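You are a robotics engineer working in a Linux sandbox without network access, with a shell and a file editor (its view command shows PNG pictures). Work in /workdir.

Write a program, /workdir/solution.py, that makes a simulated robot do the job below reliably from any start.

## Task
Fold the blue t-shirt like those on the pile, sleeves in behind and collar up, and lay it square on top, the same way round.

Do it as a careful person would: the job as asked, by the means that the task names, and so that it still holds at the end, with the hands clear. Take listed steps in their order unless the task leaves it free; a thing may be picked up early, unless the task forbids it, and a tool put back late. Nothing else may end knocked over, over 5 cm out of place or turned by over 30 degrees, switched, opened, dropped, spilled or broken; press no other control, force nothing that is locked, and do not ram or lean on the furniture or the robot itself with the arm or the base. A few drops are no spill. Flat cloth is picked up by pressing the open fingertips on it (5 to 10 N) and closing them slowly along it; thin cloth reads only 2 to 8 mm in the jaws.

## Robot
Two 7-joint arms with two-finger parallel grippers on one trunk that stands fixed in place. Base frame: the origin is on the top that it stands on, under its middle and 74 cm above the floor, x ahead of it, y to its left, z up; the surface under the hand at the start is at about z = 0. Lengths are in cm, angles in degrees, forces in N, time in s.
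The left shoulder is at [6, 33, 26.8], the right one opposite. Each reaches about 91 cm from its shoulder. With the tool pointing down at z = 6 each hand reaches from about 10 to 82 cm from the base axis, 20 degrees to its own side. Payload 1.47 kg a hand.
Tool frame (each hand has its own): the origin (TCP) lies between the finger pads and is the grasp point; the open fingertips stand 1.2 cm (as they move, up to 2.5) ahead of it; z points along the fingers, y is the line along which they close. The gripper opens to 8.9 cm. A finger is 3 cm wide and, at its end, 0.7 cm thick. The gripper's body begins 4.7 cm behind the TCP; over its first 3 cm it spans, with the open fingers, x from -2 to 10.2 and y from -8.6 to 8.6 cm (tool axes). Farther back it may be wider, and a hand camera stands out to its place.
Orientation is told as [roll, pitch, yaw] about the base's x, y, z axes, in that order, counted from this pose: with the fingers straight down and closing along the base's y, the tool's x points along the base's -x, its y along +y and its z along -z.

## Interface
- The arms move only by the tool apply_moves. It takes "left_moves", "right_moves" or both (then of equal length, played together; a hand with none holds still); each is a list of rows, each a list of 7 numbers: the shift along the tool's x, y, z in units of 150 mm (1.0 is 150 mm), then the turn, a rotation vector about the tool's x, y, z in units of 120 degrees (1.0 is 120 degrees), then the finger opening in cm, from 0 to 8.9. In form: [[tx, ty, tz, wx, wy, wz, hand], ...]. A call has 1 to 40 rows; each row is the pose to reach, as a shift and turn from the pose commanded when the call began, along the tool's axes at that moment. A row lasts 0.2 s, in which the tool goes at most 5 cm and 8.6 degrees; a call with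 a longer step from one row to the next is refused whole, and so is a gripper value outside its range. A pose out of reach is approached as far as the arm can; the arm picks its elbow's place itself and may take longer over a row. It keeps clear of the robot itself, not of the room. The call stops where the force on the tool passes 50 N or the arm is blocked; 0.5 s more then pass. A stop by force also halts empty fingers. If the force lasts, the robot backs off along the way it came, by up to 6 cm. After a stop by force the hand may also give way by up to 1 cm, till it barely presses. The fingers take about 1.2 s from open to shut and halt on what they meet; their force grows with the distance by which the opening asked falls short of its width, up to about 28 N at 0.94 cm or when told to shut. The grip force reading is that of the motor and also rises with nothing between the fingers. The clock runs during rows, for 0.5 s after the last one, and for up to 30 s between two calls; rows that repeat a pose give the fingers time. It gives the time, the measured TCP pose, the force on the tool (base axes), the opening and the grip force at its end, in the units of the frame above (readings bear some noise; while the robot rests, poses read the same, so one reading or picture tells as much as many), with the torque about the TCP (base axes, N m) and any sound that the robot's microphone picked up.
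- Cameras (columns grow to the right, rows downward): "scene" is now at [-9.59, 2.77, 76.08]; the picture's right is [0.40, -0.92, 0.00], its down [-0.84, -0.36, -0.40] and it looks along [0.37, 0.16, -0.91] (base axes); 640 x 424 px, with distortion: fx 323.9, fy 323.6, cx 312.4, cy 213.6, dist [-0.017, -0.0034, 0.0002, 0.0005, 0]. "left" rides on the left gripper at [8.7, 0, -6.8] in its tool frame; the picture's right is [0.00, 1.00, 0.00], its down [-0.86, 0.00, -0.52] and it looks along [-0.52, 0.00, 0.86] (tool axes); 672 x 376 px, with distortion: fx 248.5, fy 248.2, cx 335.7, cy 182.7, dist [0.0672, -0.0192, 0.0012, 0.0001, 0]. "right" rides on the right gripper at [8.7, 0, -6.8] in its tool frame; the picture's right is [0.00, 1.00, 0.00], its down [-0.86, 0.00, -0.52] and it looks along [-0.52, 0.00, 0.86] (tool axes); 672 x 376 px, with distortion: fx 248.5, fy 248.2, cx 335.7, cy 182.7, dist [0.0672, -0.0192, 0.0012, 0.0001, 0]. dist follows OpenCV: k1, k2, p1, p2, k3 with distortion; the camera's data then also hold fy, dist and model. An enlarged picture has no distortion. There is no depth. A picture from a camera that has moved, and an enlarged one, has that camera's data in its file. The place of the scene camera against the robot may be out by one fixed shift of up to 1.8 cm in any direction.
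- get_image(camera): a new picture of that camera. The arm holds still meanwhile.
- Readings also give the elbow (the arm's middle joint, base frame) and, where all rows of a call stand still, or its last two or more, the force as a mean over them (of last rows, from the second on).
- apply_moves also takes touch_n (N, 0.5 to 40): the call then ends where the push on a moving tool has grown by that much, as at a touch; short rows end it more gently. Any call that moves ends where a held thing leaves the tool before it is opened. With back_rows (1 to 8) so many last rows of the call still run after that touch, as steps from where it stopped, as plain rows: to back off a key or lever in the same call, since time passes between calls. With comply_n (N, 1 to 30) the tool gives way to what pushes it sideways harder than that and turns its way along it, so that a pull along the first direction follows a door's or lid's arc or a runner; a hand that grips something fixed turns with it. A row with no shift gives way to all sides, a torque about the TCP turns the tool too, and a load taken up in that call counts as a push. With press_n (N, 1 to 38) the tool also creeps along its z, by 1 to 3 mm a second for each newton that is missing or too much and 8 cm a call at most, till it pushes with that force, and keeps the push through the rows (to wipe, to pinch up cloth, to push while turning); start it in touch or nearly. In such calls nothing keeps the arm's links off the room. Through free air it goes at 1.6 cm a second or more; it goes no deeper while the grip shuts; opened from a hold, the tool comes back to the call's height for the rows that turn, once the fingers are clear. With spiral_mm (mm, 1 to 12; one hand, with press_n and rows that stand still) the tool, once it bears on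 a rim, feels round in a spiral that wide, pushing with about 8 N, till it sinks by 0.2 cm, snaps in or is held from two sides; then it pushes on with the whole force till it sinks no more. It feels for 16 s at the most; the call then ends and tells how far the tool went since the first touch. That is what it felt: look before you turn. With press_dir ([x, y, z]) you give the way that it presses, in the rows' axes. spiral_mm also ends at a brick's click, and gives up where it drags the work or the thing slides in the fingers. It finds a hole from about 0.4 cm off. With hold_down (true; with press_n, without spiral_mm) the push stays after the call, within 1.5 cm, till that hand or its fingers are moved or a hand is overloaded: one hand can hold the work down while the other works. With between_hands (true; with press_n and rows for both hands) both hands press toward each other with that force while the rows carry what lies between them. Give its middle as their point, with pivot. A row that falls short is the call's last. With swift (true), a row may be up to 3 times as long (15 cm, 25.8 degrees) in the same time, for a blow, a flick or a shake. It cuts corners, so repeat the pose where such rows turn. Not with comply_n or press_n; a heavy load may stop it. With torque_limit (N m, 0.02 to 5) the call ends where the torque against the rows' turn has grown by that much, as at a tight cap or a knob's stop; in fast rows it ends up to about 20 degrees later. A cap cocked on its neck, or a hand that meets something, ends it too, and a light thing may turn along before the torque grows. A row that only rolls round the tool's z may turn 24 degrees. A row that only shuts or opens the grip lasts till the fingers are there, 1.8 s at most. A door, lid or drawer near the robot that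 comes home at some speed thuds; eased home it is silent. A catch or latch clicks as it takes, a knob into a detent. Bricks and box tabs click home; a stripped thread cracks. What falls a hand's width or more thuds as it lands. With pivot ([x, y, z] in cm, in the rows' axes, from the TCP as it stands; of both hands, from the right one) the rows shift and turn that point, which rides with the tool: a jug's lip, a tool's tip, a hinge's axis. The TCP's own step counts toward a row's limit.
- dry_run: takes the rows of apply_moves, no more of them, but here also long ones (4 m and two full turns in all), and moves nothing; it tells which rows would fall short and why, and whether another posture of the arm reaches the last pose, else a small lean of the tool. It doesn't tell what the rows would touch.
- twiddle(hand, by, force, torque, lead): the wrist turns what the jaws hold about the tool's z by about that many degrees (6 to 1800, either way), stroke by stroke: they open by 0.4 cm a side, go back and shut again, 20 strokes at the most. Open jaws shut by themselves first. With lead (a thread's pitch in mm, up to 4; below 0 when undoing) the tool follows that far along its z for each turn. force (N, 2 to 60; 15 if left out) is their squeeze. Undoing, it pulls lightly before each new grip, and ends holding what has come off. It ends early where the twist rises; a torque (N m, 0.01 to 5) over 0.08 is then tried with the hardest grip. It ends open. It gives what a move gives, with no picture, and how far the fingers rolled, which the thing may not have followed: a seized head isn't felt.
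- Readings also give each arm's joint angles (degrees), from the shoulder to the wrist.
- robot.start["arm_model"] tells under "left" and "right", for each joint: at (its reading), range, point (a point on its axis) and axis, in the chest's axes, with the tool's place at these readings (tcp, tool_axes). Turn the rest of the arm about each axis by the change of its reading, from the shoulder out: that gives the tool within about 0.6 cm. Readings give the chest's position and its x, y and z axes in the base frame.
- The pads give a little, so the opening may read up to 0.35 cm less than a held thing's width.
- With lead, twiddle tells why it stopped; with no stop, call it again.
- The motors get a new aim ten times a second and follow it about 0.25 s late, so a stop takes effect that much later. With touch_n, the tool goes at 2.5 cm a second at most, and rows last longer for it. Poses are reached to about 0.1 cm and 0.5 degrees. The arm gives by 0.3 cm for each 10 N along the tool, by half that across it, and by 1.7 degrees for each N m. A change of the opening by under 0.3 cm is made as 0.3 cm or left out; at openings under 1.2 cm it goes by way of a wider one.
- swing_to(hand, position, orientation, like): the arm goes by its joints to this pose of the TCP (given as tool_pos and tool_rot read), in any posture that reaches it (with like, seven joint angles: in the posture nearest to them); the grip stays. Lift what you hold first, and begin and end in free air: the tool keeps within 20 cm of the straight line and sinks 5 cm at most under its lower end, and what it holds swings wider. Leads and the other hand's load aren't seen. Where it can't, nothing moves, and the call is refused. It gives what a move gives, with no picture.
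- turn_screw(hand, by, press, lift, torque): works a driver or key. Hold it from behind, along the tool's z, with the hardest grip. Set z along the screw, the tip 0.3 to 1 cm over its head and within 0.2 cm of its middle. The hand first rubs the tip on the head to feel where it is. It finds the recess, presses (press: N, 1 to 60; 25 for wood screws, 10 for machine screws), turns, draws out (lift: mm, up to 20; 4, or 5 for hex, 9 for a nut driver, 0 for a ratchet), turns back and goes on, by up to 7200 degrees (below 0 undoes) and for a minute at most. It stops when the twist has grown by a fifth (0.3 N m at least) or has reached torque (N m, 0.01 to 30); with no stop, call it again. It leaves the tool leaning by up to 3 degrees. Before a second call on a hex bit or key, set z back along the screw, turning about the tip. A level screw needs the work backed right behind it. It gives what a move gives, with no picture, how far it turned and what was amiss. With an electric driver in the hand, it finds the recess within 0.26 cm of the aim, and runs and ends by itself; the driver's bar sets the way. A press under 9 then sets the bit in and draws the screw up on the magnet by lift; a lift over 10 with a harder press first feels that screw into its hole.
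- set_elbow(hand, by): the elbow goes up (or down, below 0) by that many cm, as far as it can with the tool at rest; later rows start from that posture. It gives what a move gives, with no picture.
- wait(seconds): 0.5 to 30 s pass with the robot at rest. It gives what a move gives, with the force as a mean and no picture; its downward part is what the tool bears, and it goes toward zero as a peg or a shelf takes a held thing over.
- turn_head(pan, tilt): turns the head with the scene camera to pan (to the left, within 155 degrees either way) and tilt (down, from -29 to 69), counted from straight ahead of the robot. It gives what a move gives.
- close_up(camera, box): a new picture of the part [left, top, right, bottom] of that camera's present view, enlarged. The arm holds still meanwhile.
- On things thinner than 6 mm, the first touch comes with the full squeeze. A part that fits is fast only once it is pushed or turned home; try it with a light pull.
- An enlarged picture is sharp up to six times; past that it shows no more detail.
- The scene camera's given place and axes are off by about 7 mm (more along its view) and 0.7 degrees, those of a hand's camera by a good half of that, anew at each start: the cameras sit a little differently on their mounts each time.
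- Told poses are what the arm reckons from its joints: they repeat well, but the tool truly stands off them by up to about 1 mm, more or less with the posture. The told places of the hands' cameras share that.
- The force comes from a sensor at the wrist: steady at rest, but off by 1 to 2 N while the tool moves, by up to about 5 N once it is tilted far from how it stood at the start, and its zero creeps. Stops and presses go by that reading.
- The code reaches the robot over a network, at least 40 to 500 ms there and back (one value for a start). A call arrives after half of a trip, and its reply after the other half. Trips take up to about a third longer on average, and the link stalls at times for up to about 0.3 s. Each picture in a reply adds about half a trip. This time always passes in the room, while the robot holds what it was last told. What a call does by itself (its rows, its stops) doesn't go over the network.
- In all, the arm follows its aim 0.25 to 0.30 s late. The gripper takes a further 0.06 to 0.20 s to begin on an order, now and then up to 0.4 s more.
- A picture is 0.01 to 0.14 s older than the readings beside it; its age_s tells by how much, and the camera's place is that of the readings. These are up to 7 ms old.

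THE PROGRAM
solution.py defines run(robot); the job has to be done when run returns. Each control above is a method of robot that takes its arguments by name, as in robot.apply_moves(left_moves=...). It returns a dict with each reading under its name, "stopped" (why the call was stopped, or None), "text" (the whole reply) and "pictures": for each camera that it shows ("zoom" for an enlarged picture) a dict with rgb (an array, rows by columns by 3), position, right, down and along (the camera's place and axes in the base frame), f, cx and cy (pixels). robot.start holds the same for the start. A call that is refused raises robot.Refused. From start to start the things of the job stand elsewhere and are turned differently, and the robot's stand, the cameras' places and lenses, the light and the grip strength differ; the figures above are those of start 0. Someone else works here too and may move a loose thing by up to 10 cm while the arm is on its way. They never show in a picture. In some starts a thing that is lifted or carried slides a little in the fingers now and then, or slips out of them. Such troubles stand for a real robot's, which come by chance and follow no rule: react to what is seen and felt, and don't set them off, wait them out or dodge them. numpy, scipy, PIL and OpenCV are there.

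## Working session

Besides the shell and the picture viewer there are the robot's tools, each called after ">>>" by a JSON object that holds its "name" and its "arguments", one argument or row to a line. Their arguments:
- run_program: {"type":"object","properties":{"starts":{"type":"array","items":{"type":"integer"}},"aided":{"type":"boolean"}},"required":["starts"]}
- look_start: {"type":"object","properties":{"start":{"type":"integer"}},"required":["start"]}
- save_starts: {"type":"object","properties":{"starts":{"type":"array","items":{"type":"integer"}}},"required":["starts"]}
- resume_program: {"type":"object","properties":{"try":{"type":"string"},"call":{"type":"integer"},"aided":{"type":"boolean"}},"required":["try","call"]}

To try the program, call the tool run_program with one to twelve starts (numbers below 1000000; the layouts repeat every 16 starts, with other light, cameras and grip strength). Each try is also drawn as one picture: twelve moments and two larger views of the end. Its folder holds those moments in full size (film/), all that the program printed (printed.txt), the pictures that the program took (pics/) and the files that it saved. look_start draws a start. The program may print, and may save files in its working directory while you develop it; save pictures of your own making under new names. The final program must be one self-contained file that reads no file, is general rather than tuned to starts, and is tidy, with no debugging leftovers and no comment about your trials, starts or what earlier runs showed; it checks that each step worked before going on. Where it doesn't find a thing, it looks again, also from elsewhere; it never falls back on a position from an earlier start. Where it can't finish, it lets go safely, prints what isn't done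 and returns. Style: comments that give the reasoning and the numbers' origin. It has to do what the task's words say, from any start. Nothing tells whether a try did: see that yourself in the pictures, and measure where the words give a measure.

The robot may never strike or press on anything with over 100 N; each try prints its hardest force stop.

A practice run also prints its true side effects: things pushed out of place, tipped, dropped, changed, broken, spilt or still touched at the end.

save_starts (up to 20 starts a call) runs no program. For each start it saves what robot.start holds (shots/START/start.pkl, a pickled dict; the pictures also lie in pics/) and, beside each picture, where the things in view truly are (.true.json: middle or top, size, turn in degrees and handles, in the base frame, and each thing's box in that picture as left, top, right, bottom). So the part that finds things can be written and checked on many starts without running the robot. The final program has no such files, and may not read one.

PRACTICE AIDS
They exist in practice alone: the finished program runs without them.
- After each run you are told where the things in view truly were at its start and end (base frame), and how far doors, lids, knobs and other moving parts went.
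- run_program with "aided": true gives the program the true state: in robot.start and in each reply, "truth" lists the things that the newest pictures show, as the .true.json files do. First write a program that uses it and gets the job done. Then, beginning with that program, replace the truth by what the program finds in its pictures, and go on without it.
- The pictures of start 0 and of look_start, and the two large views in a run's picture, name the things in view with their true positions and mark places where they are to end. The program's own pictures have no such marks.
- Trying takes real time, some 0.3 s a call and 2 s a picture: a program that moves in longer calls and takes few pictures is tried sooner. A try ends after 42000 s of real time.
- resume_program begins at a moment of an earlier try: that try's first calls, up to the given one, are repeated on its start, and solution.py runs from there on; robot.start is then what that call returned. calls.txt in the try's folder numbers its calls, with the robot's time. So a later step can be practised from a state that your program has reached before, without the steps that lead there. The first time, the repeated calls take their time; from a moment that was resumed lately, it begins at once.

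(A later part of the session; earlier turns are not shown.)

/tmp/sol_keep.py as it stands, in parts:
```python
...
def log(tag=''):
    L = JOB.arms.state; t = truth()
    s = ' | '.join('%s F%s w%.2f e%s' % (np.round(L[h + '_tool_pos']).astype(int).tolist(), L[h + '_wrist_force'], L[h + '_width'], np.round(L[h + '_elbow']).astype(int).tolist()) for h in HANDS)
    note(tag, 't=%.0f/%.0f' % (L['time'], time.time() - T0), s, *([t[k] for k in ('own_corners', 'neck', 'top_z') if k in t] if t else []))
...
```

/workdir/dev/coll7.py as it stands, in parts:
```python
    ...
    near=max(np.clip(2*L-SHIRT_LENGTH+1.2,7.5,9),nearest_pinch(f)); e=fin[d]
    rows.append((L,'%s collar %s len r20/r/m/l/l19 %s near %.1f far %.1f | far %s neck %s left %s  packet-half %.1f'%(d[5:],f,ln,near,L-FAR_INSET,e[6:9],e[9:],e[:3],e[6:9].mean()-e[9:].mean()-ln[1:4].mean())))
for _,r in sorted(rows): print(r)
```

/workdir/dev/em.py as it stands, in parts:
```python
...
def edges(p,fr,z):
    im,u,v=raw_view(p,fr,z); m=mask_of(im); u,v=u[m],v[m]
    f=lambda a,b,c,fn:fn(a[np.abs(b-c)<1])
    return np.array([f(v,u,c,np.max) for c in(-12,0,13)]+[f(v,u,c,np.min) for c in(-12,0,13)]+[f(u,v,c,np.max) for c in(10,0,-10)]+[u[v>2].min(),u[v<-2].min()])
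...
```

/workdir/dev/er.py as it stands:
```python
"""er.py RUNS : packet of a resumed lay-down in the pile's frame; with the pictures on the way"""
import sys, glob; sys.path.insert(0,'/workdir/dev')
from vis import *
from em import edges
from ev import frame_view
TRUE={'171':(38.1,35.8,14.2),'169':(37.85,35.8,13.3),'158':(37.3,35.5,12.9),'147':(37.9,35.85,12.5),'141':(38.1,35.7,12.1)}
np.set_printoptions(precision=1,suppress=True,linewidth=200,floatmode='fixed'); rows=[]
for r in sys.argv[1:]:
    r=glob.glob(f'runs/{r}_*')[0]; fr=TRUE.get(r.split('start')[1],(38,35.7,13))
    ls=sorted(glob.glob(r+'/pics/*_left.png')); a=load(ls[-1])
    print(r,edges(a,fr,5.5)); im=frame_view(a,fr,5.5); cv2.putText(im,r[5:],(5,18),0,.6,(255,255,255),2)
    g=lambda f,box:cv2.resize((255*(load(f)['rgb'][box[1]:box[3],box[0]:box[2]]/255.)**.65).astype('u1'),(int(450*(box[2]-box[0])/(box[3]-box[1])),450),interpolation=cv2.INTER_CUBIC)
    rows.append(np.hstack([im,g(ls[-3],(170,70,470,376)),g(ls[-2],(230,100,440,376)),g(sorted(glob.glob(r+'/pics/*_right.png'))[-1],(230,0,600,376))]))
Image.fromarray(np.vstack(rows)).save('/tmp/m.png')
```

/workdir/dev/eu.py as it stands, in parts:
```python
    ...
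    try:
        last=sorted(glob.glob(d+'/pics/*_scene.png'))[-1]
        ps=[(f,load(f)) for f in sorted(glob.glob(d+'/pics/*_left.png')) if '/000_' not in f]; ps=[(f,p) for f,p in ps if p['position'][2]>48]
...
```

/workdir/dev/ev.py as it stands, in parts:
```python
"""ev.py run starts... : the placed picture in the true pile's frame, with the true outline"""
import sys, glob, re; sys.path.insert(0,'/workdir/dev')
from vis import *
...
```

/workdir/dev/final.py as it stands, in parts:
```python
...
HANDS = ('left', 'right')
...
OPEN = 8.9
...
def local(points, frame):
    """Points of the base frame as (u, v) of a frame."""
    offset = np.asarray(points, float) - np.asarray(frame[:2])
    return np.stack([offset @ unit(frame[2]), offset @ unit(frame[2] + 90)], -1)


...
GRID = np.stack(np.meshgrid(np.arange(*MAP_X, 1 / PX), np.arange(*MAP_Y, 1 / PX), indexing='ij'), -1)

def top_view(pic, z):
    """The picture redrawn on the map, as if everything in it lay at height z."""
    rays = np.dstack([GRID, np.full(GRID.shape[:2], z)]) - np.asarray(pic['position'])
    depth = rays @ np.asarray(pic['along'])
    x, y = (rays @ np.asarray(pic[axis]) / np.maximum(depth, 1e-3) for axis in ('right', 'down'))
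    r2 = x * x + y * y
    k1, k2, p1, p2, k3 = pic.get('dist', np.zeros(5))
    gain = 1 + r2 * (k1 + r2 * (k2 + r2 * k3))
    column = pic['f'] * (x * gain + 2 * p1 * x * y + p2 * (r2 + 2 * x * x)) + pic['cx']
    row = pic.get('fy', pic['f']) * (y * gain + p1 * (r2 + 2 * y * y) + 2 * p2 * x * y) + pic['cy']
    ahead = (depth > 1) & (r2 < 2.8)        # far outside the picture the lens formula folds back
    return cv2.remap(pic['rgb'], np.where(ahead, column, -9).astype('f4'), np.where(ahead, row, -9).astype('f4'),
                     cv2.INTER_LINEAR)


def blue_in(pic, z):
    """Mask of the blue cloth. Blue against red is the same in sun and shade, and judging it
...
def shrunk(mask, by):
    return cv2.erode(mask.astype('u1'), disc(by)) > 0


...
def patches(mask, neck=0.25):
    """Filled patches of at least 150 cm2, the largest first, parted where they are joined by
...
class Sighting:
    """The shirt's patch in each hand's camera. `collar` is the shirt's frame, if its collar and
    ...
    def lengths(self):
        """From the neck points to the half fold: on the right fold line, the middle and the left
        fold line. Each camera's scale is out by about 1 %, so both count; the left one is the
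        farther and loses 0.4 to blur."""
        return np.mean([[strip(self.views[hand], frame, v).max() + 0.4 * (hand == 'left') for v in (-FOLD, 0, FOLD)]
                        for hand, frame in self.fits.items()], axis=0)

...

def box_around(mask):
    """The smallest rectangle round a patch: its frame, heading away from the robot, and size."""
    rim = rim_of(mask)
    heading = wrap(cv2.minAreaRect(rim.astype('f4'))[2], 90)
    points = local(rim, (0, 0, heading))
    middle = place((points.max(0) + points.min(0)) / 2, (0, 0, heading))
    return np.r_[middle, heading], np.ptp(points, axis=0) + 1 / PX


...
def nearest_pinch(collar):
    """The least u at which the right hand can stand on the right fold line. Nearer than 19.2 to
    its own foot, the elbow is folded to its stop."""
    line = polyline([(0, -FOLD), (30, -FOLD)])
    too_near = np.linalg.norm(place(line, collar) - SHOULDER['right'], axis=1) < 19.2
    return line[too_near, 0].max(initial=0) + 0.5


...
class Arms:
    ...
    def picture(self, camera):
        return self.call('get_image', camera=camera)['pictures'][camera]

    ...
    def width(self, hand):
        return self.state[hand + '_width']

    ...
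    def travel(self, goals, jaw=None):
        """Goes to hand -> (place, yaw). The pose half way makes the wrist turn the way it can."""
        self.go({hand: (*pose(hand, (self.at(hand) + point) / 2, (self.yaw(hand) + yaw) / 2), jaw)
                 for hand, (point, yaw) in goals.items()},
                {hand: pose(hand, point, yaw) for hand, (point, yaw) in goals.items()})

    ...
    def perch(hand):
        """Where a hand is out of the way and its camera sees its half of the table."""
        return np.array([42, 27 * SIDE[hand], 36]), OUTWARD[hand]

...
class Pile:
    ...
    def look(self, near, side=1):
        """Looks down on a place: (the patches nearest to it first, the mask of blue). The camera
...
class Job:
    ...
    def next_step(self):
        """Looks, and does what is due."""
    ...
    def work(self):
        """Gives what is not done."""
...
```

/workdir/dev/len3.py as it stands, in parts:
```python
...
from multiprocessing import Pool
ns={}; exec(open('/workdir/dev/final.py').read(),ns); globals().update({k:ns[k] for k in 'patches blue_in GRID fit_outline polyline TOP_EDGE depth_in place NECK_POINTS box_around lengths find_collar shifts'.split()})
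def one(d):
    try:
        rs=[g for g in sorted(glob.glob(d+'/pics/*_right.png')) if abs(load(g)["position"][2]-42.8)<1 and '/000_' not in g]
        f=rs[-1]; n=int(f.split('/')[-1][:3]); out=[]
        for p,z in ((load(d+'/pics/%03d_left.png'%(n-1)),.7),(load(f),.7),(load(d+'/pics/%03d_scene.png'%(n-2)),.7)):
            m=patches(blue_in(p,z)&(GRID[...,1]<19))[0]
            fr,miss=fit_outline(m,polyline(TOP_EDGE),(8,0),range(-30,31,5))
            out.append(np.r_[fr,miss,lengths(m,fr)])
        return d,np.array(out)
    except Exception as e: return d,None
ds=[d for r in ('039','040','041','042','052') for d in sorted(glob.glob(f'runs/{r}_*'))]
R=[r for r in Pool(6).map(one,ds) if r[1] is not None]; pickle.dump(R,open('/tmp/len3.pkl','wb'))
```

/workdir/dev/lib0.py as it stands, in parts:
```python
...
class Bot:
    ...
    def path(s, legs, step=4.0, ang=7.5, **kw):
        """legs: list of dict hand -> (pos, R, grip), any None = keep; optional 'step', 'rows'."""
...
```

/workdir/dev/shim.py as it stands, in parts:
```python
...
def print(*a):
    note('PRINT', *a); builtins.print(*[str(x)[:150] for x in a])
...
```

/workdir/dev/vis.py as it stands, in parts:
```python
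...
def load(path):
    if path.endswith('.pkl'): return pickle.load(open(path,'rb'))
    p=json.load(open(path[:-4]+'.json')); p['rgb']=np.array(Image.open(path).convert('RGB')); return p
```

View /tmp/m.png

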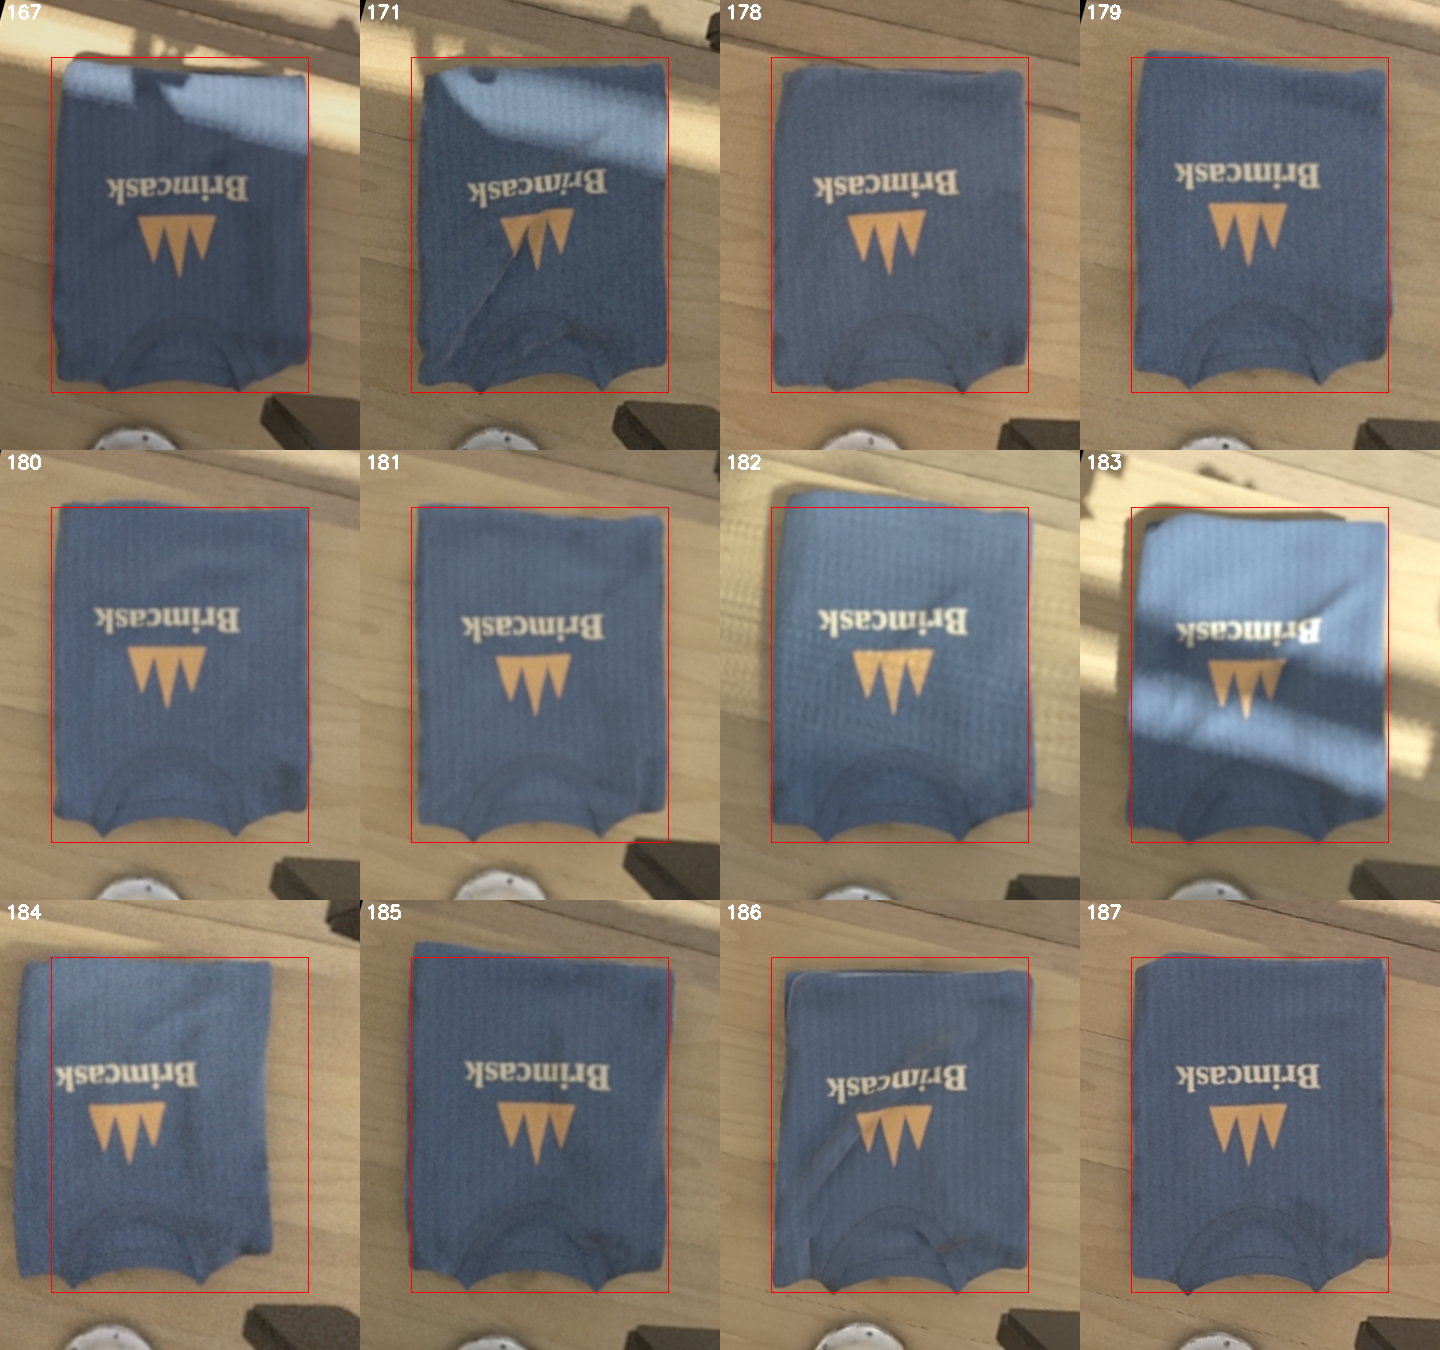

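```bash
cd /workdir && cat > dev/len2.py <<'E'
import sys,glob; sys.path.insert(0,'/workdir/dev')
from vis import *
from ev import frame_view
from multiprocessing import Pool
ns={}; exec(open('/workdir/dev/final.py').read(),ns); globals().update({k:ns[k] for k in 'patches blue_in GRID Sighting nearest_pinch'.split()})
def one(d):
    try:
        rs=[g for g in sorted(glob.glob(d+'/pics/*_right.png')) if abs(load(g)["position"][2]-42.8)<1 and '/000_' not in g]
        f=rs[-1]; n=int(f.split('/')[-1][:3])
        S=Sighting({h:patches(blue_in(p,.7)&(GRID[...,1]<19))[0] for h,p in (('left',load(d+'/pics/%03d_left.png'%(n-1))),('right',load(f)))})
        L=S.lengths(); near=max(np.clip(2*L[0]-65.8+1.2,7.5,9),nearest_pinch(S.collar))
        last=sorted(glob.glob(d+'/pics/*_scene.png'))[-1]
        pk=[load(f) for f in sorted(glob.glob(d+'/pics/*_left.png')) if f>last][0]
        blue=blue_in(pk,5.5); m=patches(blue&(GRID[...,1]>18),neck=1.0)[0]; box,size=ns['box_around'](m)
        ink=ns['local'](GRID[ns['shrunk'](m,1.5)&~blue],box); 
        c=ns['top_view'](pk,5.5).astype(float); org=(c[...,0]-c[...,2]>25)&ns['shrunk'](m,1.5)&(c[...,0]>1.25*c[...,2]); P=ns['local'](GRID[org],box)
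        top=[(v,P[np.abs(P[:,1]-v)<.3,0].max()) for v in np.arange(-2.5,2.6,.5)+np.median(P[:,1])]; sl=np.degrees(np.polyfit(*np.array(top).T,1)[0])
        return d[5:],S.collar.round(1),L.round(1),'near %.1f'%near,'print slope %.1f'%sl,'ink',ink.mean(0).round(1)
    except Exception as e: return d,repr(e)
ds=[d for r in sys.argv[1:] for d in sorted(glob.glob(f'runs/{r}_*'))]
for r in Pool(6).map(one,ds): print(*r)
E
python3 dev/len2.py 052 055; rm -f /tmp/p.png; python3 - <<'E'
from PIL import Image
import numpy as np
d='runs/055_start184/pics/'
a=[np.array(Image.open(d+f).convert('RGB').crop((170,0,500,330)).resize((495,495),Image.BICUBIC)) for f in ('064_left.png','094_left.png')]
for s,f in (('171','091'),('186',None)):
    import glob
    dd=f'runs/055_start{s}/pics/'; last=sorted(glob.glob(dd+'*_scene.png'))[-1]; g=[x for x in sorted(glob.glob(dd+'*_left.png')) if x>last][-1]
    a.append(np.array(Image.open(g).convert('RGB').crop((200,10,470,280)).resize((495,495),Image.BICUBIC)))
Image.fromarray((255*(np.hstack(a)/255.)**.65).astype('u1')).save('/tmp/p.png')
E
```

```text
052_start166 [ 19.8 -10.3  -0.7] [35.9 35.9 35.5] near 7.5 print slope -2.4 ink [2.5 1. ]
runs/052_start167 IndexError('invalid index to scalar variable.')
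052_start168 [18.1 -9.3 -0.5] [36.3 36.5 36. ] near 8.0 print slope -4.1 ink [2.8 0.7]
052_start169 [18.5 -9.5 -0.6] [36.4 36.3 35.4] near 8.2 print slope -2.0 ink [1.7 1.4]
052_start170 [19.6 -9.8 -1.1] [37.1 37.3 36.5] near 9.0 print slope -10.8 ink [2.4 0.4]
052_start171 [ 20.6 -10.1  -2.3] [36.8 37.4 37. ] near 8.9 print slope -5.8 ink [1.5 0.7]
052_start172 [18.6 -9.3 -0.3] [36.2 36.5 36.2] near 7.9 print slope -0.6 ink [2.3 0.8]
052_start173 [20.1 -9.2 -0.5] [35.8 36.1 35.8] near 7.5 print slope -0.5 ink [1.5 0.8]
052_start174 [18.8 -9.5 -1.2] [35.5 36.  35.7] near 7.5 print slope -0.5 ink [2.2 0.6]
052_start175 [20.1 -9.8 -0.6] [35.9 36.2 35.6] near 7.5 print slope -22.9 ink [2.3 1.6]
052_start176 [18.3 -9.7 -1.4] [35.9 36.4 36. ] near 7.5 print slope -6.1 ink [2.7 1.3]
052_start177 [ 18.6 -10.2  -0.2] [35.4 36.5 36.5] near 7.5 print slope -20.3 ink [1.8 1.3]
055_start167 [ 20.5 -10.2  -0.4] [34.6 35.5 35.4] near 7.5 print slope -9.5 ink [1.6 0.7]
055_start171 [19.3 -9.8 -2.2] [36.  36.4 35.9] near 7.5 print slope -14.2 ink [2.1 0.5]
055_start178 [20.5 -9.1 -1.8] [35.4 35.7 35.4] near 7.5 print slope -20.3 ink [2.  1.5]
055_start179 [ 20.2 -10.   -0.3] [34.4 35.1 35.2] near 7.5 print slope -17.3 ink [2.2 1.7]
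055_start180 [ 18.7 -10.3  -0.4] [35.9 36.8 36.5] near 7.5 print slope 1.3 ink [2.6 1.5]
055_start181 [ 18.4 -10.   -0.1] [35.1 35.8 35.5] near 7.5 print slope -26.8 ink [2.2 0.8]
055_start182 [17.8 -9.2  0.2] [36.1 37.  37. ] near 7.5 print slope -1.1 ink [2.  0.9]
055_start183 [ 19.4 -10.6  -0.1] [35.2 35.7 35.5] near 7.5 print slope -1.1 ink [2.4 1.2]
055_start184 [19.3 -9.6 -0.9] [35.8 36.  35.9] near 7.5 print slope -3.5 ink [2.3 1.6]
055_start185 [18.2 -9.7 -0.1] [36.2 36.9 37.1] near 7.8 print slope -62.6 ink [ 2.2 -0. ]
055_start186 [19.8 -9.4 -1.1] [36.8 36.7 36.1] near 9.0 print slope -24.9 ink [2.7 0.9]
055_start187 [17.1 -9.5 -0.1] [36.7 36.7 36.5] near 8.7 print slope -28.2 ink [2.4 1.2]
numpy/_core/fromnumeric.py:3860: RuntimeWarning: Mean of empty slice.
  return _methods._mean(a, axis=axis, dtype=dtype,
numpy/_core/_methods.py:144: RuntimeWarning: invalid value encountered in scalar divide
  ret = ret.dtype.type(ret / rcount)
```

View /tmp/p.png

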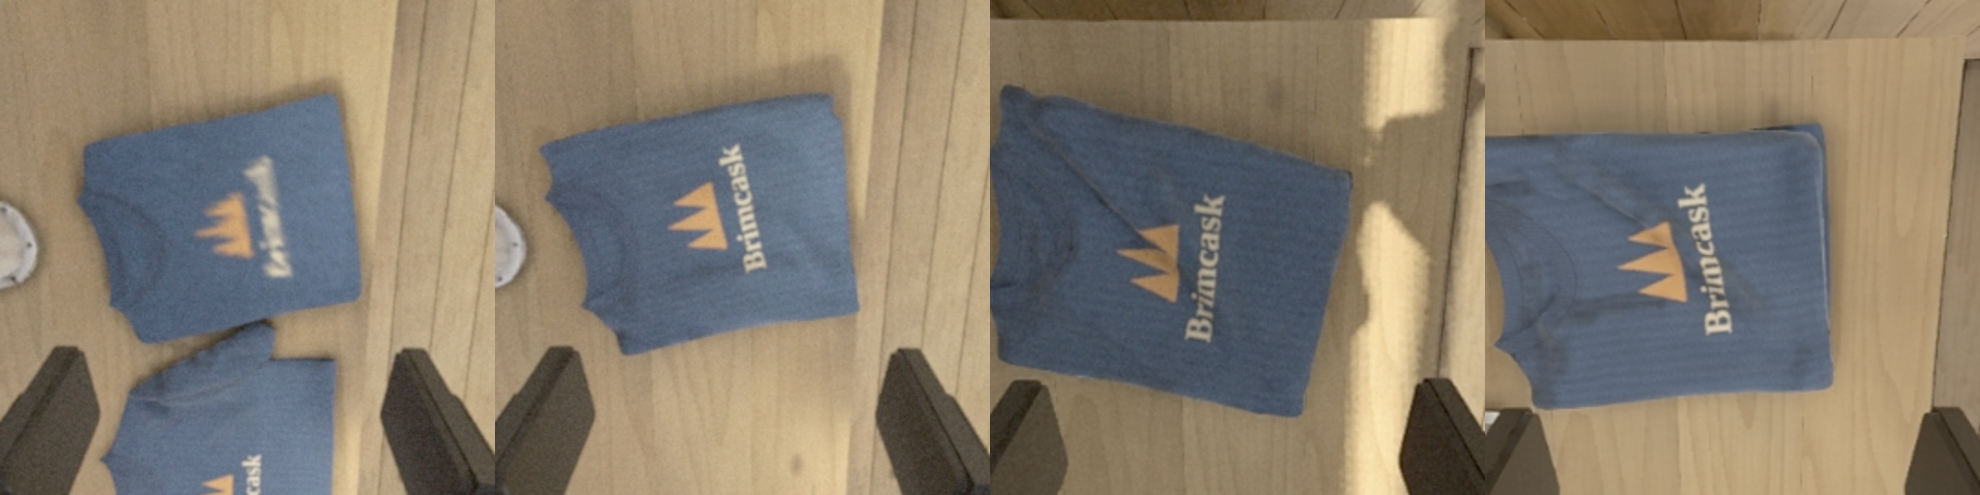

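```bash
cd /workdir && cat > dev/len2.py <<'E'
import sys,glob,pickle,warnings; sys.path.insert(0,'/workdir/dev'); warnings.simplefilter('ignore')
from vis import *
from em import edges
from multiprocessing import Pool
ns={}; exec(open('/workdir/dev/final.py').read(),ns); globals().update({k:ns[k] for k in 'patches blue_in GRID Sighting nearest_pinch local shrunk box_around strip'.split()})
def slope(blue,m,fr):
    ink=local(GRID[shrunk(m,2.5)&~blue],fr); ink=ink[np.linalg.norm(ink-np.median(ink,0),axis=1)<11]
    top=np.percentile(ink[:,0],99); t=ink[ink[:,0]>top-4.2]
    for _ in range(3):
        k=np.polyfit(t[:,1],t[:,0],1); t=ink[np.abs(ink[:,0]-np.polyval(k,ink[:,1]))<2.1]
    return np.degrees(k[0])
def one(d):
    try:
        rs=[g for g in sorted(glob.glob(d+'/pics/*_right.png')) if abs(load(g)["position"][2]-42.8)<1 and '/000_' not in g]
        f=rs[-1]; n=int(f.split('/')[-1][:3]); P={'left':load(d+'/pics/%03d_left.png'%(n-1)),'right':load(f)}
        B={h:blue_in(p,.7) for h,p in P.items()}; S=Sighting({h:patches(B[h]&(GRID[...,1]<19))[0] for h in P})
        L=S.lengths(); near=max(np.clip(2*L[0]-65.8+1.2,7.5,9),nearest_pinch(S.collar))
        s0=slope(B['right'],S.views['right'],(*S.collar[:2],0))
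        pts=local(GRID[S.views['right']],S.collar); vr=np.median([pts[np.abs(pts[:,0]-u)<.5,1].min() for u in (L[0]-2.5,L[0]-3.5,L[0]-4.5)])
        last=sorted(glob.glob(d+'/pics/*_scene.png'))[-1]
        ps=[(f,load(f)) for f in sorted(glob.glob(d+'/pics/*_left.png')) if '/000_' not in f]; ps=[(f,p) for f,p in ps if p['position'][2]>48]
        pk=[p for f,p in ps if f>last][0]; bare=[p for f,p in ps if f<last and np.dot(p['right'],pk['right'])>.9][-1]
        fr=box_around(patches(blue_in(bare,3.5)&(GRID[...,1]>10),neck=1.0)[0] if 0 else min(patches(blue_in(bare,3.5),neck=1.0),key=lambda m:abs(GRID[m][:,1].mean()-36)))[0]
        blue=blue_in(pk,5.5); m=patches(blue&(GRID[...,1]>18),neck=1.0)[0]; e=edges(pk,fr,5.5)
        return d[5:],np.r_[S.collar,L,near,s0,vr,slope(blue,m,fr),e[6]-e[8],e[9]-e[10]]
    except Exception as e: return d,None
ds=[d for r in sys.argv[1:] for d in sorted(glob.glob(f'runs/{r}_*'))]
R=[r for r in Pool(6).map(one,ds) if r[1] is not None]; pickle.dump(R,open('/tmp/len2.pkl','wb'))
E
python3 dev/len2.py 040 041 042 052 055; python3 - <<'E'
import pickle,numpy as np
np.set_printoptions(precision=2,suppress=True,linewidth=200)
R=pickle.load(open('/tmp/len2.pkl','rb')); names='x y head Lr Lm Ll near print0 vr print farL-R neckL-R'.split()
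print(names)
for n,a in R:
    if n>'05': print(n,a.round(1))
for tag,sel in (('old',lambda n:n<'05'),('new',lambda n:n>'05')):
    A=np.array([a for n,a in R if sel(n)]); A=np.c_[A,A[:,5]-A[:,3]]; print(tag,len(A),'mean',A.mean(0),'\nsd',A.std(0)); C=np.corrcoef(A.T)
    for k in (9,10,11): print(names[k],C[k],'slope on head %.2f'%np.polyfit(A[:,2],A[:,k],1)[0])
    print('head',C[2])
E
```

```text
['x', 'y', 'head', 'Lr', 'Lm', 'Ll', 'near', 'print0', 'vr', 'print', 'farL-R', 'neckL-R']
052_start166 [ 19.8 -10.3  -0.7  35.9  35.9  35.5   7.5   0.9 -22.8   0.7   0.7   0.2]
052_start168 [ 18.1  -9.3  -0.5  36.3  36.5  36.    8.    1.7 -23.4  -0.9   1.1  -0.6]
052_start169 [ 18.5  -9.5  -0.6  36.4  36.3  35.4   8.2   0.8 -23.2   0.7   0.9   0.2]
052_start170 [ 19.6  -9.8  -1.1  37.1  37.3  36.5   9.    1.  -23.1  -3.7   0.3  -0.1]
052_start171 [ 20.6 -10.1  -2.3  36.8  37.4  37.    8.9   3.5 -23.1  -4.2   0.2   0. ]
052_start172 [ 18.6  -9.3  -0.3  36.2  36.5  36.2   7.9   1.1 -22.1   1.4   1.4   0.1]
052_start173 [ 20.1  -9.2  -0.5  35.8  36.1  35.8   7.5   1.6 -23.3  -1.9   0.8  -0.4]
052_start174 [ 18.8  -9.5  -1.2  35.5  36.   35.7   7.5   2.9 -23.8   1.5   1.8   0.2]
052_start175 [ 20.1  -9.8  -0.6  35.9  36.2  35.6   7.5   0.4 -23.1  -0.8   1.4  -0.4]
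052_start176 [ 18.3  -9.7  -1.4  35.9  36.4  36.    7.5   1.7 -23.2  -1.5   1.6  -0.3]
052_start177 [ 18.6 -10.2  -0.2  35.4  36.5  36.5   7.5   0.9 -22.7  -1.    1.3  -0.9]
055_start167 [ 20.5 -10.2  -0.4  34.6  35.5  35.4   7.5   1.9 -21.1  -0.5   1.6  -0.2]
055_start171 [ 19.3  -9.8  -2.2  36.   36.4  35.9   7.5   2.7 -22.3  -6.   -0.2  -0.3]
055_start178 [ 20.5  -9.1  -1.8  35.4  35.7  35.4   7.5   2.1 -23.2  -2.4   0.7   0.1]
055_start179 [ 20.2 -10.   -0.3  34.4  35.1  35.2   7.5   1.2 -22.6   0.8   2.2  -0.6]
055_start180 [ 18.7 -10.3  -0.4  35.9  36.8  36.5   7.5   0.9 -23.5   0.5   0.7  -0.1]
055_start181 [ 18.4 -10.   -0.1  35.1  35.8  35.5   7.5   1.6 -23.2  -0.    1.3  -0.7]
055_start182 [ 17.8  -9.2   0.2  36.1  37.   37.    7.5   0.9 -23.4   0.2   2.3  -0.2]
055_start183 [ 19.4 -10.6  -0.1  35.2  35.7  35.5   7.5   2.  -23.8  -1.1   0.4   0. ]
055_start184 [ 19.3  -9.6  -0.9  35.8  36.   35.9   7.5   2.  -22.1  -0.9   0.7  -0.4]
055_start185 [ 18.2  -9.7  -0.1  36.2  36.9  37.1   7.8   1.  -22.5   2.3   2.2   0.2]
055_start186 [ 19.8  -9.4  -1.1  36.8  36.7  36.1   9.    1.3 -22.5  -6.1   0.    0.2]
055_start187 [ 17.1  -9.5  -0.1  36.7  36.7  36.5   8.7   0.5 -23.9  -0.3   0.8  -0.2]
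old 35 mean [ 18.61  -9.76  -0.46  36.11  36.51  36.31   8.     1.19 -22.82  -1.31   0.7   -0.25   0.19] 
sd [0.92 0.42 0.52 0.68 0.58 0.74 0.52 0.73 0.79 1.28 0.53 0.32 0.57]
print [-0.03 -0.09  0.09 -0.18 -0.07  0.03 -0.21  0.15  0.2   1.    0.15  0.4   0.24] slope on head 0.21
farL-R [-0.31  0.09  0.2  -0.06  0.26  0.43  0.05 -0.16  0.03  0.15  1.    0.06  0.62] slope on head 0.21
neckL-R [-0.01 -0.26  0.22  0.07  0.04  0.01  0.06 -0.29 -0.01  0.4   0.06  1.   -0.07] slope on head 0.14
head [-0.14  0.05  1.   -0.25 -0.24 -0.28 -0.15 -0.4  -0.15  0.09  0.2   0.22 -0.06]
new 23 mean [ 19.16  -9.74  -0.72  35.88  36.32  36.01   7.83   1.51 -22.95  -1.01   1.05  -0.18   0.13] 
sd [0.95 0.41 0.67 0.66 0.56 0.56 0.53 0.75 0.65 2.18 0.69 0.32 0.55]
print [-0.41 -0.09  0.69 -0.36 -0.28 -0.07 -0.45 -0.39 -0.1   1.    0.75  0.06  0.36] slope on head 2.24
farL-R [-0.31  0.11  0.57 -0.44 -0.23  0.05 -0.44 -0.29  0.06  0.75  1.   -0.18  0.58] slope on head 0.59
neckL-R [ 0.11  0.13 -0.23  0.39  0.2   0.07  0.33  0.09 -0.05  0.06 -0.18  1.   -0.4 ] slope on head -0.11
head [-0.47 -0.1   1.   -0.27 -0.18  0.03 -0.25 -0.69 -0.08  0.69  0.57 -0.23  0.36]
```

```bash
cd /workdir && python3 dev/args.py runs/055_start171 runs/055_start186; sed -n 54,60p runs/055_start171/calls.txt; sed -n 53,60p runs/055_start186/calls.txt
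```

```text
    135.6: ([36.981, -24.767, -2.177], {'left': 14.879, 'right': -11.647}, [38.901, 36.028, 14.235]),  # runs/055_start171 call 65
    138.2: ([37.955, -24.035, -1.124], {'left': 15.444, 'right': -10.367}, [37.92, 35.353, 12.38]),  # runs/055_start186 call 63
54 116.9 s get_image
55 122.5 s apply_moves
56 123.6 s swing_to
57 123.7 s get_image
58 123.9 s get_image
59 124.1 s get_image
60 127.4 s apply_moves
53 123.9 s apply_moves
54 125.2 s swing_to
55 125.3 s get_image
56 125.6 s get_image
57 125.9 s get_image
58 130.1 s apply_moves
59 132.4 s apply_moves
60 132.6 s get_image
```

```bash
cd /workdir && cat > dev/res2.py <<'E'


# ---- dev: resumed from the last survey
CASES = {123.6: [38.901, 36.028, 14.235], 125.2: [37.92, 35.353, 12.38]}   # 055_start171 call 56, 055_start186 call 54
TRUST = 1.0
def run(robot):
    J = Job(robot); A = J.arms; J.shaken = J.halved = True
    if robot.start['time'] < 100:
        print(J.work()); return
    J.pile.frame = np.array(CASES[min(CASES, key=lambda t: abs(t - robot.start['time']))]); J.pile_fetched = True
    lay, fold = J.lay_on_pile, J.fold_sides
    def fold_sides(collar, lengths):
        print(collar.round(1), lengths.round(1))
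        fold(np.r_[collar[:2], collar[2] * TRUST], lengths)
    def lay_on_pile(start, along):
        print(A.width('left'), A.width('right')); A.picture('left')
        J.check_grip = lambda: [A.picture(c) for c in ('left', 'right')]
        A.park = lambda hands=HANDS: hands == HANDS and A.travel({'right': A.perch('right')}) or hands != HANDS and A.travel({'left': A.perch('left')}, OPEN)
        lay(start, along)
    J.lay_on_pile, J.fold_sides = lay_on_pile, fold_sides
    J.next_step()
    J.pile.look(J.pile.frame)
E
cat > dev/mkr2.sh <<'E'
cd /workdir; cat dev/final.py dev/res2.py > solution.py; printf '%s\n' "$1" >> solution.py; echo "$(ls runs | tail -1 | cut -c1-3)+1: res2 $1" >> dev/res.log
E
sh dev/mkr2.sh 'TRUST=0.25'; sed -i "s/^TRUE={/TRUE={'186':(37.5,35.3,12.4),/; s/'171':(38.1,35.8,14.2)/'171':(38.4,35.9,14.2)/" dev/er.py
```

```text
(no output)
```

>>> {"name": "resume_program", "arguments": {
  "try": "055_start171",
  "call": 56
}}

```text
start 171: the program ran to its end; ended at 161 s after 20 calls; force stops 0; side effects: staff pile was pushed out of place; picture: runs/056_start171/film.png
truly, at the start (base frame, cm): blue t-shirt middle [33.7, 19.1, 0.8], its own corners (two of the hem, then the upper outer ends) [[49.0, -2.1, 1.6], [48.8, 33.9, 1.6], [20.8, 46.3, 0.3], [24.1, 5.5, 0.9]], the middle of its top edge [15.2, 15.3, 0.6], 55% lying open; folded blue t-shirt middle [27.4, 75.0, 2.9], turned 75.0 degrees
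truly, at the end (base frame, cm): blue t-shirt middle [43.4, 39.0, 5.1], its own corners (two of the hem, then the upper outer ends) [[47.1, 49.0, 4.6], [54.1, 35.6, 4.1], [34.9, 29.8, 4.0], [32.2, 40.2, 4.9]], the middle of its top edge [21.1, 31.3, 4.1], 34% lying open; folded blue t-shirt middle [38.4, 35.7, 2.9], turned 104.0 degrees; folded blue t-shirt middle [37.0, 35.2, 0.9], turned 101.0 degrees
[19.4 -9.8 -2.2] [36.  36.4 35.9]
0.6 0.48
```

>>> {"name": "resume_program", "arguments": {
  "try": "055_start186",
  "call": 54
}}

```text
start 186: the program ran to its end; ended at 162 s after 20 calls; force stops 0; side effects: staff pile was pushed out of place; picture: runs/057_start186/film.png
truly, at the start (base frame, cm): blue t-shirt middle [27.5, -4.9, 0.8], its own corners (two of the hem, then the upper outer ends) [[47.8, -21.4, 1.6], [38.3, 13.4, 1.6], [7.9, 18.0, 0.3], [21.7, -20.5, 0.9]], the middle of its top edge [10.6, -13.4, 0.6], 55% lying open
truly, at the end (base frame, cm): blue t-shirt middle [37.9, 35.6, 5.1], its own corners (two of the hem, then the upper outer ends) [[27.2, 27.3, 5.0], [22.8, 36.1, 4.4], [29.8, 28.1, 4.0], [32.1, 38.5, 5.9]], the middle of its top edge [19.9, 31.9, 4.1], 29% lying open; folded blue t-shirt middle [37.5, 35.5, 2.9], turned 102.0 degrees; folded blue t-shirt middle [36.3, 35.0, 0.9], turned 100.0 degrees
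[19.9 -9.5 -1.1] [36.9 36.7 36.1]
0.68 0.73
```

>>> {"name": "resume_program", "arguments": {
  "try": "052_start167",
  "call": 29
}}

```text
start 167: the program ran to its end; ended at 203 s after 71 calls; force stops 0; side effects: none; picture: runs/058_start167/film.png
truly, at the start (base frame, cm): blue t-shirt middle [32.0, 0.4, 0.8], its own corners (two of the hem, then the upper outer ends) [[50.0, -18.6, 1.6], [45.0, 17.1, 1.6], [15.6, 25.6, 0.3], [24.3, -14.4, 0.9]], the middle of its top edge [14.2, -5.9, 0.6], 55% lying open
truly, at the end (base frame, cm): blue t-shirt middle [30.0, 59.1, 5.0], its own corners (two of the hem, then the upper outer ends) [[18.8, 51.3, 5.3], [20.6, 59.0, 4.4], [18.6, 55.6, 4.0], [26.7, 63.9, 5.8]], the middle of its top edge [12.3, 62.8, 3.6], 29% lying open
[]
```

```bash
cd /workdir; rm -f /tmp/m.png; python3 dev/er.py 056 057; cp /tmp/m.png /tmp/p.png; python3 dev/eu.py 058; ls runs/058*/pics | grep png | tr '\n' ' '; python3 - <<'E'
from PIL import Image
import numpy as np
a=np.array(Image.open('/tmp/p.png')); b=np.array(Image.open('/tmp/m.png'))[:450,:360]
c=np.zeros((a.shape[0],360,3),'u1'); c[:450]=b
Image.fromarray(np.hstack([a,c])).save('/tmp/m.png')
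E
```

```text
runs/056_start171 [ 14.9  15.1  15.2 -13.1 -12.7 -13.1  23.9  20.3  18.1 -18.3 -17.9]
runs/057_start186 [ 13.9  13.8  13.1 -14.3 -13.6 -13.8  17.1  17.2  17.5 -18.5 -18.3]
      left n/m/f | right n/m/f | far l/m/r | neck l/r
167 no packet ValueError('zero-size array to reduction operation maximum which has no identity')
mean nan 
sd   nan 
bare nan
044_scene.png 045_left.png 046_right.png 048_left.png 049_right.png 051_left.png 062_left.png 073_left.png 075_left.png 079_scene.png 080_left.png 081_right.png 083_left.png 084_right.png 088_scene.png 093_scene.png 104_left.png 114_left.png 123_left.png 
numpy/_core/fromnumeric.py:3860: RuntimeWarning: Mean of empty slice.
  return _methods._mean(a, axis=axis, dtype=dtype,
numpy/_core/_methods.py:144: RuntimeWarning: invalid value encountered in scalar divide
  ret = ret.dtype.type(ret / rcount)
numpy/_core/_methods.py:222: RuntimeWarning: Degrees of freedom <= 0 for slice
  ret = _var(a, axis=axis, dtype=dtype, out=out, ddof=ddof,
numpy/_core/_methods.py:180: RuntimeWarning: invalid value encountered in divide
  arrmean = um.true_divide(arrmean, div, out=arrmean,
numpy/_core/_methods.py:214: RuntimeWarning: invalid value encountered in scalar divide
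  ret = ret.dtype.type(ret / rcount)
Traceback (most recent call last):
  File "/workdir/dev/eu.py", line 41, in <module>
    Image.fromarray(np.vstack([np.hstack(lst[i:i+4]) for i in range(0,len(lst),4)])).save(f'/tmp/{name}.png')
                    ~~~~~~~~~^^^^^^^^^^^^^^^^^^^^^^^^^^^^^^^^^^^^^^^^^^^^^^^^^^^^^^
ValueError: need at least one array to concatenate
```

View /tmp/m.png

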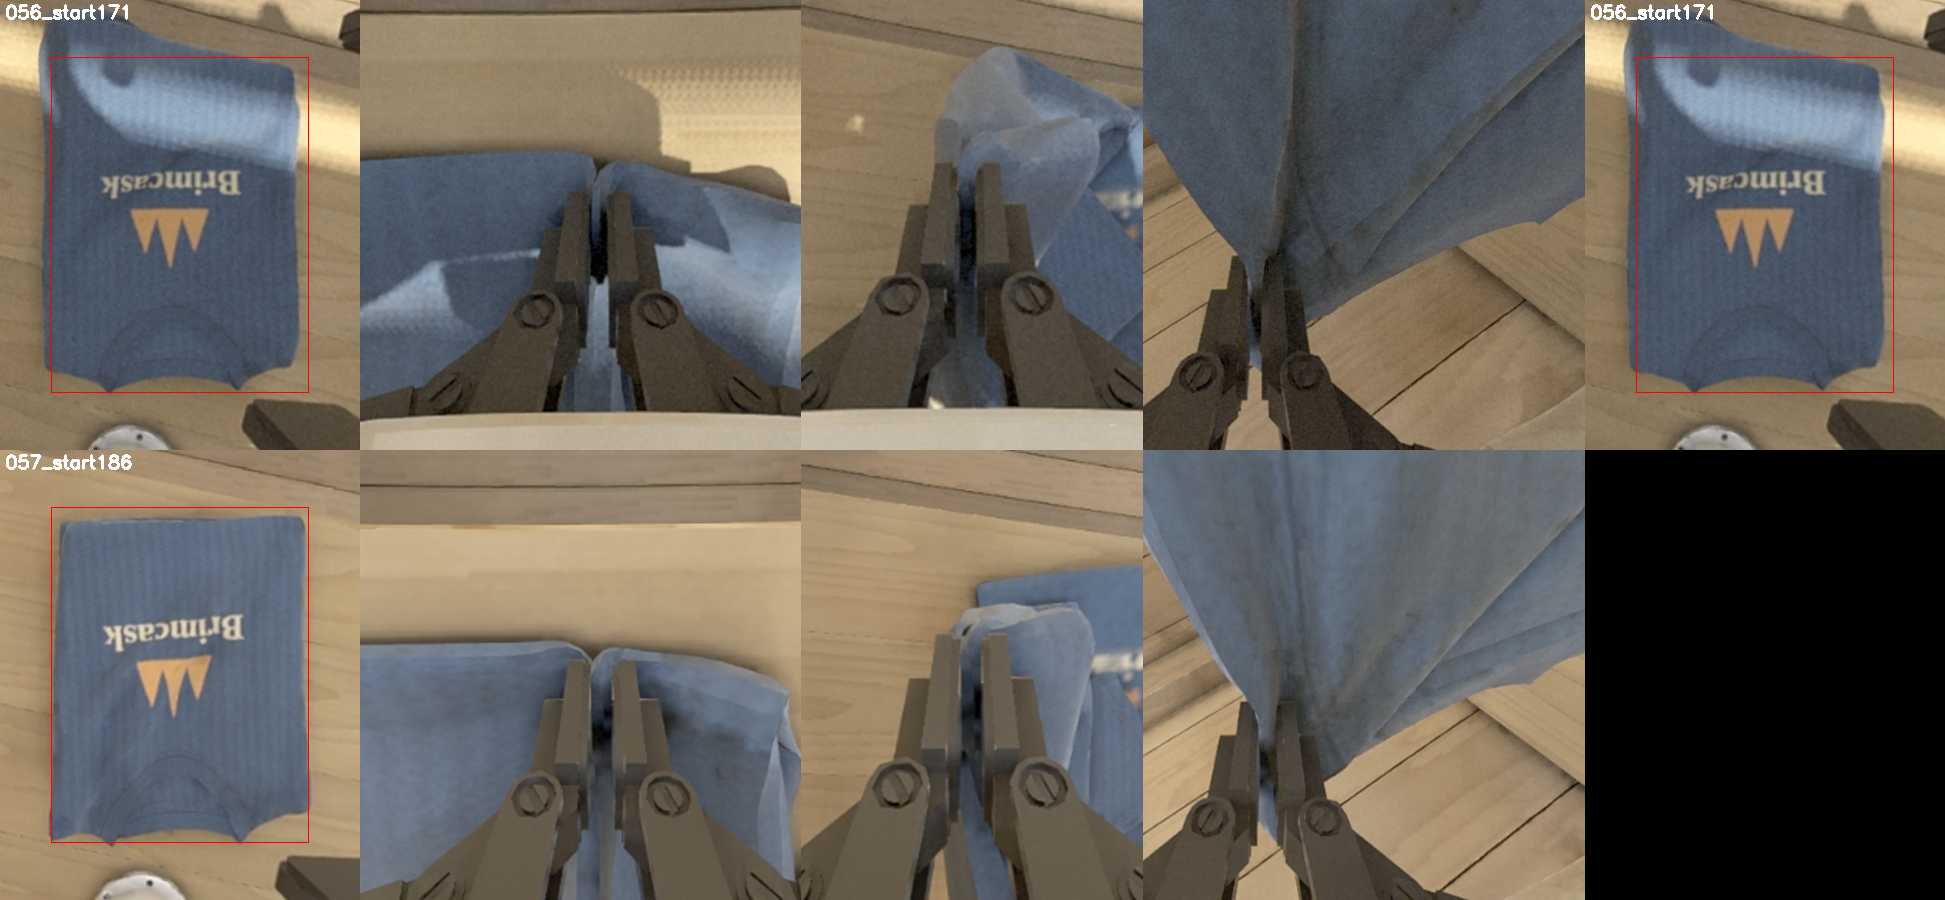

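```bash
cd /workdir && python3 - <<'E'
import glob,re,numpy as np
rows=[]
for f in sorted(glob.glob('runs/0[23]*/log.txt')):
    L=open(f).read().split('\n')
    for i,l in enumerate(L):
        if l.startswith('grip:lay_on_pile') or 'missed the hem' in l:
            p=[x for x in L[:i] if x.startswith('grip:pinch')]
            if not p: continue
            p=p[-1]; w=[float(x) for x in re.findall(r' w([\d.]+)',p)]
            pos=re.findall(r'\| \[([-\d]+), ([-\d]+)',p)
            m=re.search(r'\[\[([-\d.]+), ([-\d.]+), [-\d.]+\], \[([-\d.]+), ([-\d.]+)',p)
            end=[x for x in L[i:] if x.startswith('laid:lay_on_pile')]
            e=re.search(r'\[\[([-\d.]+), ([-\d.]+), [-\d.]+\], \[([-\d.]+), ([-\d.]+)',end[0]) if end else None
            rows.append((w[1],w[0],f[5:-8],pos[0],m.groups() if m else None,e.groups() if e and 'missed' not in l else 'missed' if 'missed' in l else None))
for r in sorted(rows,key=lambda r:r[0])[:26]: print(*r)
print(len(rows),np.sort([r[0] for r in rows])); print(np.sort([r[1] for r in rows]))
E
rm -f /tmp/p.png; python3 - <<'E'
from PIL import Image
import numpy as np
d='/workdir/runs/058_start167/pics/'
a=[np.array(Image.open(d+f).convert('RGB').crop((170,0,500,330)).resize((495,495),Image.BICUBIC)) for f in ('073_left.png','104_left.png','123_left.png')]
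Image.fromarray((255*(np.hstack(a)/255.)**.65).astype('u1')).save('/tmp/p.png')
E
```

```text
0.4 0.84 026_start81 ('26', '-24') ('27.7', '-25.6', '36.1', '-13.7') missed
0.4 0.59 028_start95 ('25', '-23') ('25.4', '-11.8', '25.5', '5.4') missed
0.48 0.55 023_start49 ('24', '-23') ('28.6', '-27.0', '27.7', '10.1') missed
0.48 0.67 037_start105 ('27', '-24') ('29.5', '-28.6', '29.3', '10.4') ('27.8', '29.6', '28.0', '36.7')
0.48 0.45 037_start99 ('25', '-24') ('28.5', '-28.3', '27.8', '11.4') ('32.8', '25.6', '34.9', '31.6')
0.52 0.64 038_start97 ('26', '-23') ('30.2', '-28.4', '28.4', '9.6') ('29.4', '31.2', '34.8', '37.3')
0.53 0.63 037_start101 ('25', '-24') ('32.7', '-25.8', '29.5', '9.2') ('34.6', '25.7', '28.5', '34.5')
0.53 0.59 038_start103 ('25', '-23') ('25.1', '-30.9', '28.4', '8.4') ('30.2', '30.3', '38.4', '37.9')
0.55 0.6 037_start106 ('27', '-24') ('29.4', '-29.6', '30.0', '9.5') ('29.8', '27.0', '24.0', '33.7')
0.56 0.73 037_start102 ('29', '-24') ('31.4', '-25.3', '33.6', '13.7') ('30.7', '25.7', '30.5', '32.5')
0.56 0.64 038_start99 ('25', '-24') ('26.5', '-29.4', '32.0', '10.8') ('29.6', '26.1', '28.8', '34.4')
0.57 0.6 037_start107 ('27', '-24') ('28.9', '-31.0', '28.9', '12.1') ('28.7', '29.7', '27.2', '36.8')
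0.6 0.43 037_start104 ('25', '-24') ('27.2', '-28.1', '27.7', '13.4') ('30.3', '27.6', '30.0', '33.5')
0.61 0.72 038_start108 ('27', '-24') ('29.4', '-30.2', '28.1', '11.0') ('29.4', '30.0', '25.2', '38.4')
0.61 0.75 038_start109 ('28', '-24') ('28.5', '-29.8', '32.4', '12.0') ('28.1', '27.9', '28.2', '35.7')
0.64 0.64 037_start97 ('27', '-26') ('28.9', '-29.7', '27.9', '9.1') ('27.4', '28.4', '27.1', '34.2')
0.65 0.8 038_start112 ('27', '-24') ('26.1', '-30.2', '29.0', '13.4') ('27.6', '27.7', '25.4', '37.1')
0.65 0.75 038_start117 ('26', '-24') ('27.2', '-25.4', '29.1', '15.2') ('28.8', '24.0', '30.3', '33.3')
0.66 0.38 037_start103 ('26', '-23') ('30.2', '-27.4', '25.7', '11.3') ('35.4', '26.9', '26.5', '36.6')
0.67 0.64 037_start96 ('27', '-25') ('28.8', '-26.9', '30.3', '11.2') ('31.8', '24.3', '27.6', '30.4')
0.67 0.71 038_start111 ('26', '-24') ('32.9', '-25.5', '30.7', '10.5') ('37.2', '24.6', '29.5', '33.8')
0.68 0.79 037_start100 ('28', '-24') ('27.6', '-28.5', '30.0', '13.3') ('29.1', '26.5', '29.4', '33.6')
0.68 0.6 038_start114 ('27', '-24') ('26.0', '-31.1', '29.2', '9.3') ('28.1', '30.6', '25.6', '38.3')
0.68 0.68 038_start116 ('28', '-25') ('29.3', '-27.1', '30.8', '12.8') ('32.2', '24.2', '28.8', '33.5')
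0.68 0.65 038_start118 ('26', '-23') ('25.7', '-27.9', '29.4', '10.6') ('29.9', '27.0', '25.9', '36.4')
0.77 0.68 038_start110 ('26', '-24') ('30.2', '-29.2', '28.7', '9.0') ('31.5', '27.8', '27.1', '37.0')
27 [0.4  0.4  0.48 0.48 0.48 0.52 0.53 0.53 0.55 0.56 0.56 0.57 0.6  0.61
 0.61 0.64 0.65 0.65 0.66 0.67 0.67 0.68 0.68 0.68 0.68 0.77 0.8 ]
[0.38 0.43 0.45 0.55 0.59 0.59 0.6  0.6  0.6  0.63 0.64 0.64 0.64 0.64
 0.65 0.67 0.68 0.68 0.68 0.71 0.72 0.73 0.75 0.75 0.79 0.8  0.84]
```

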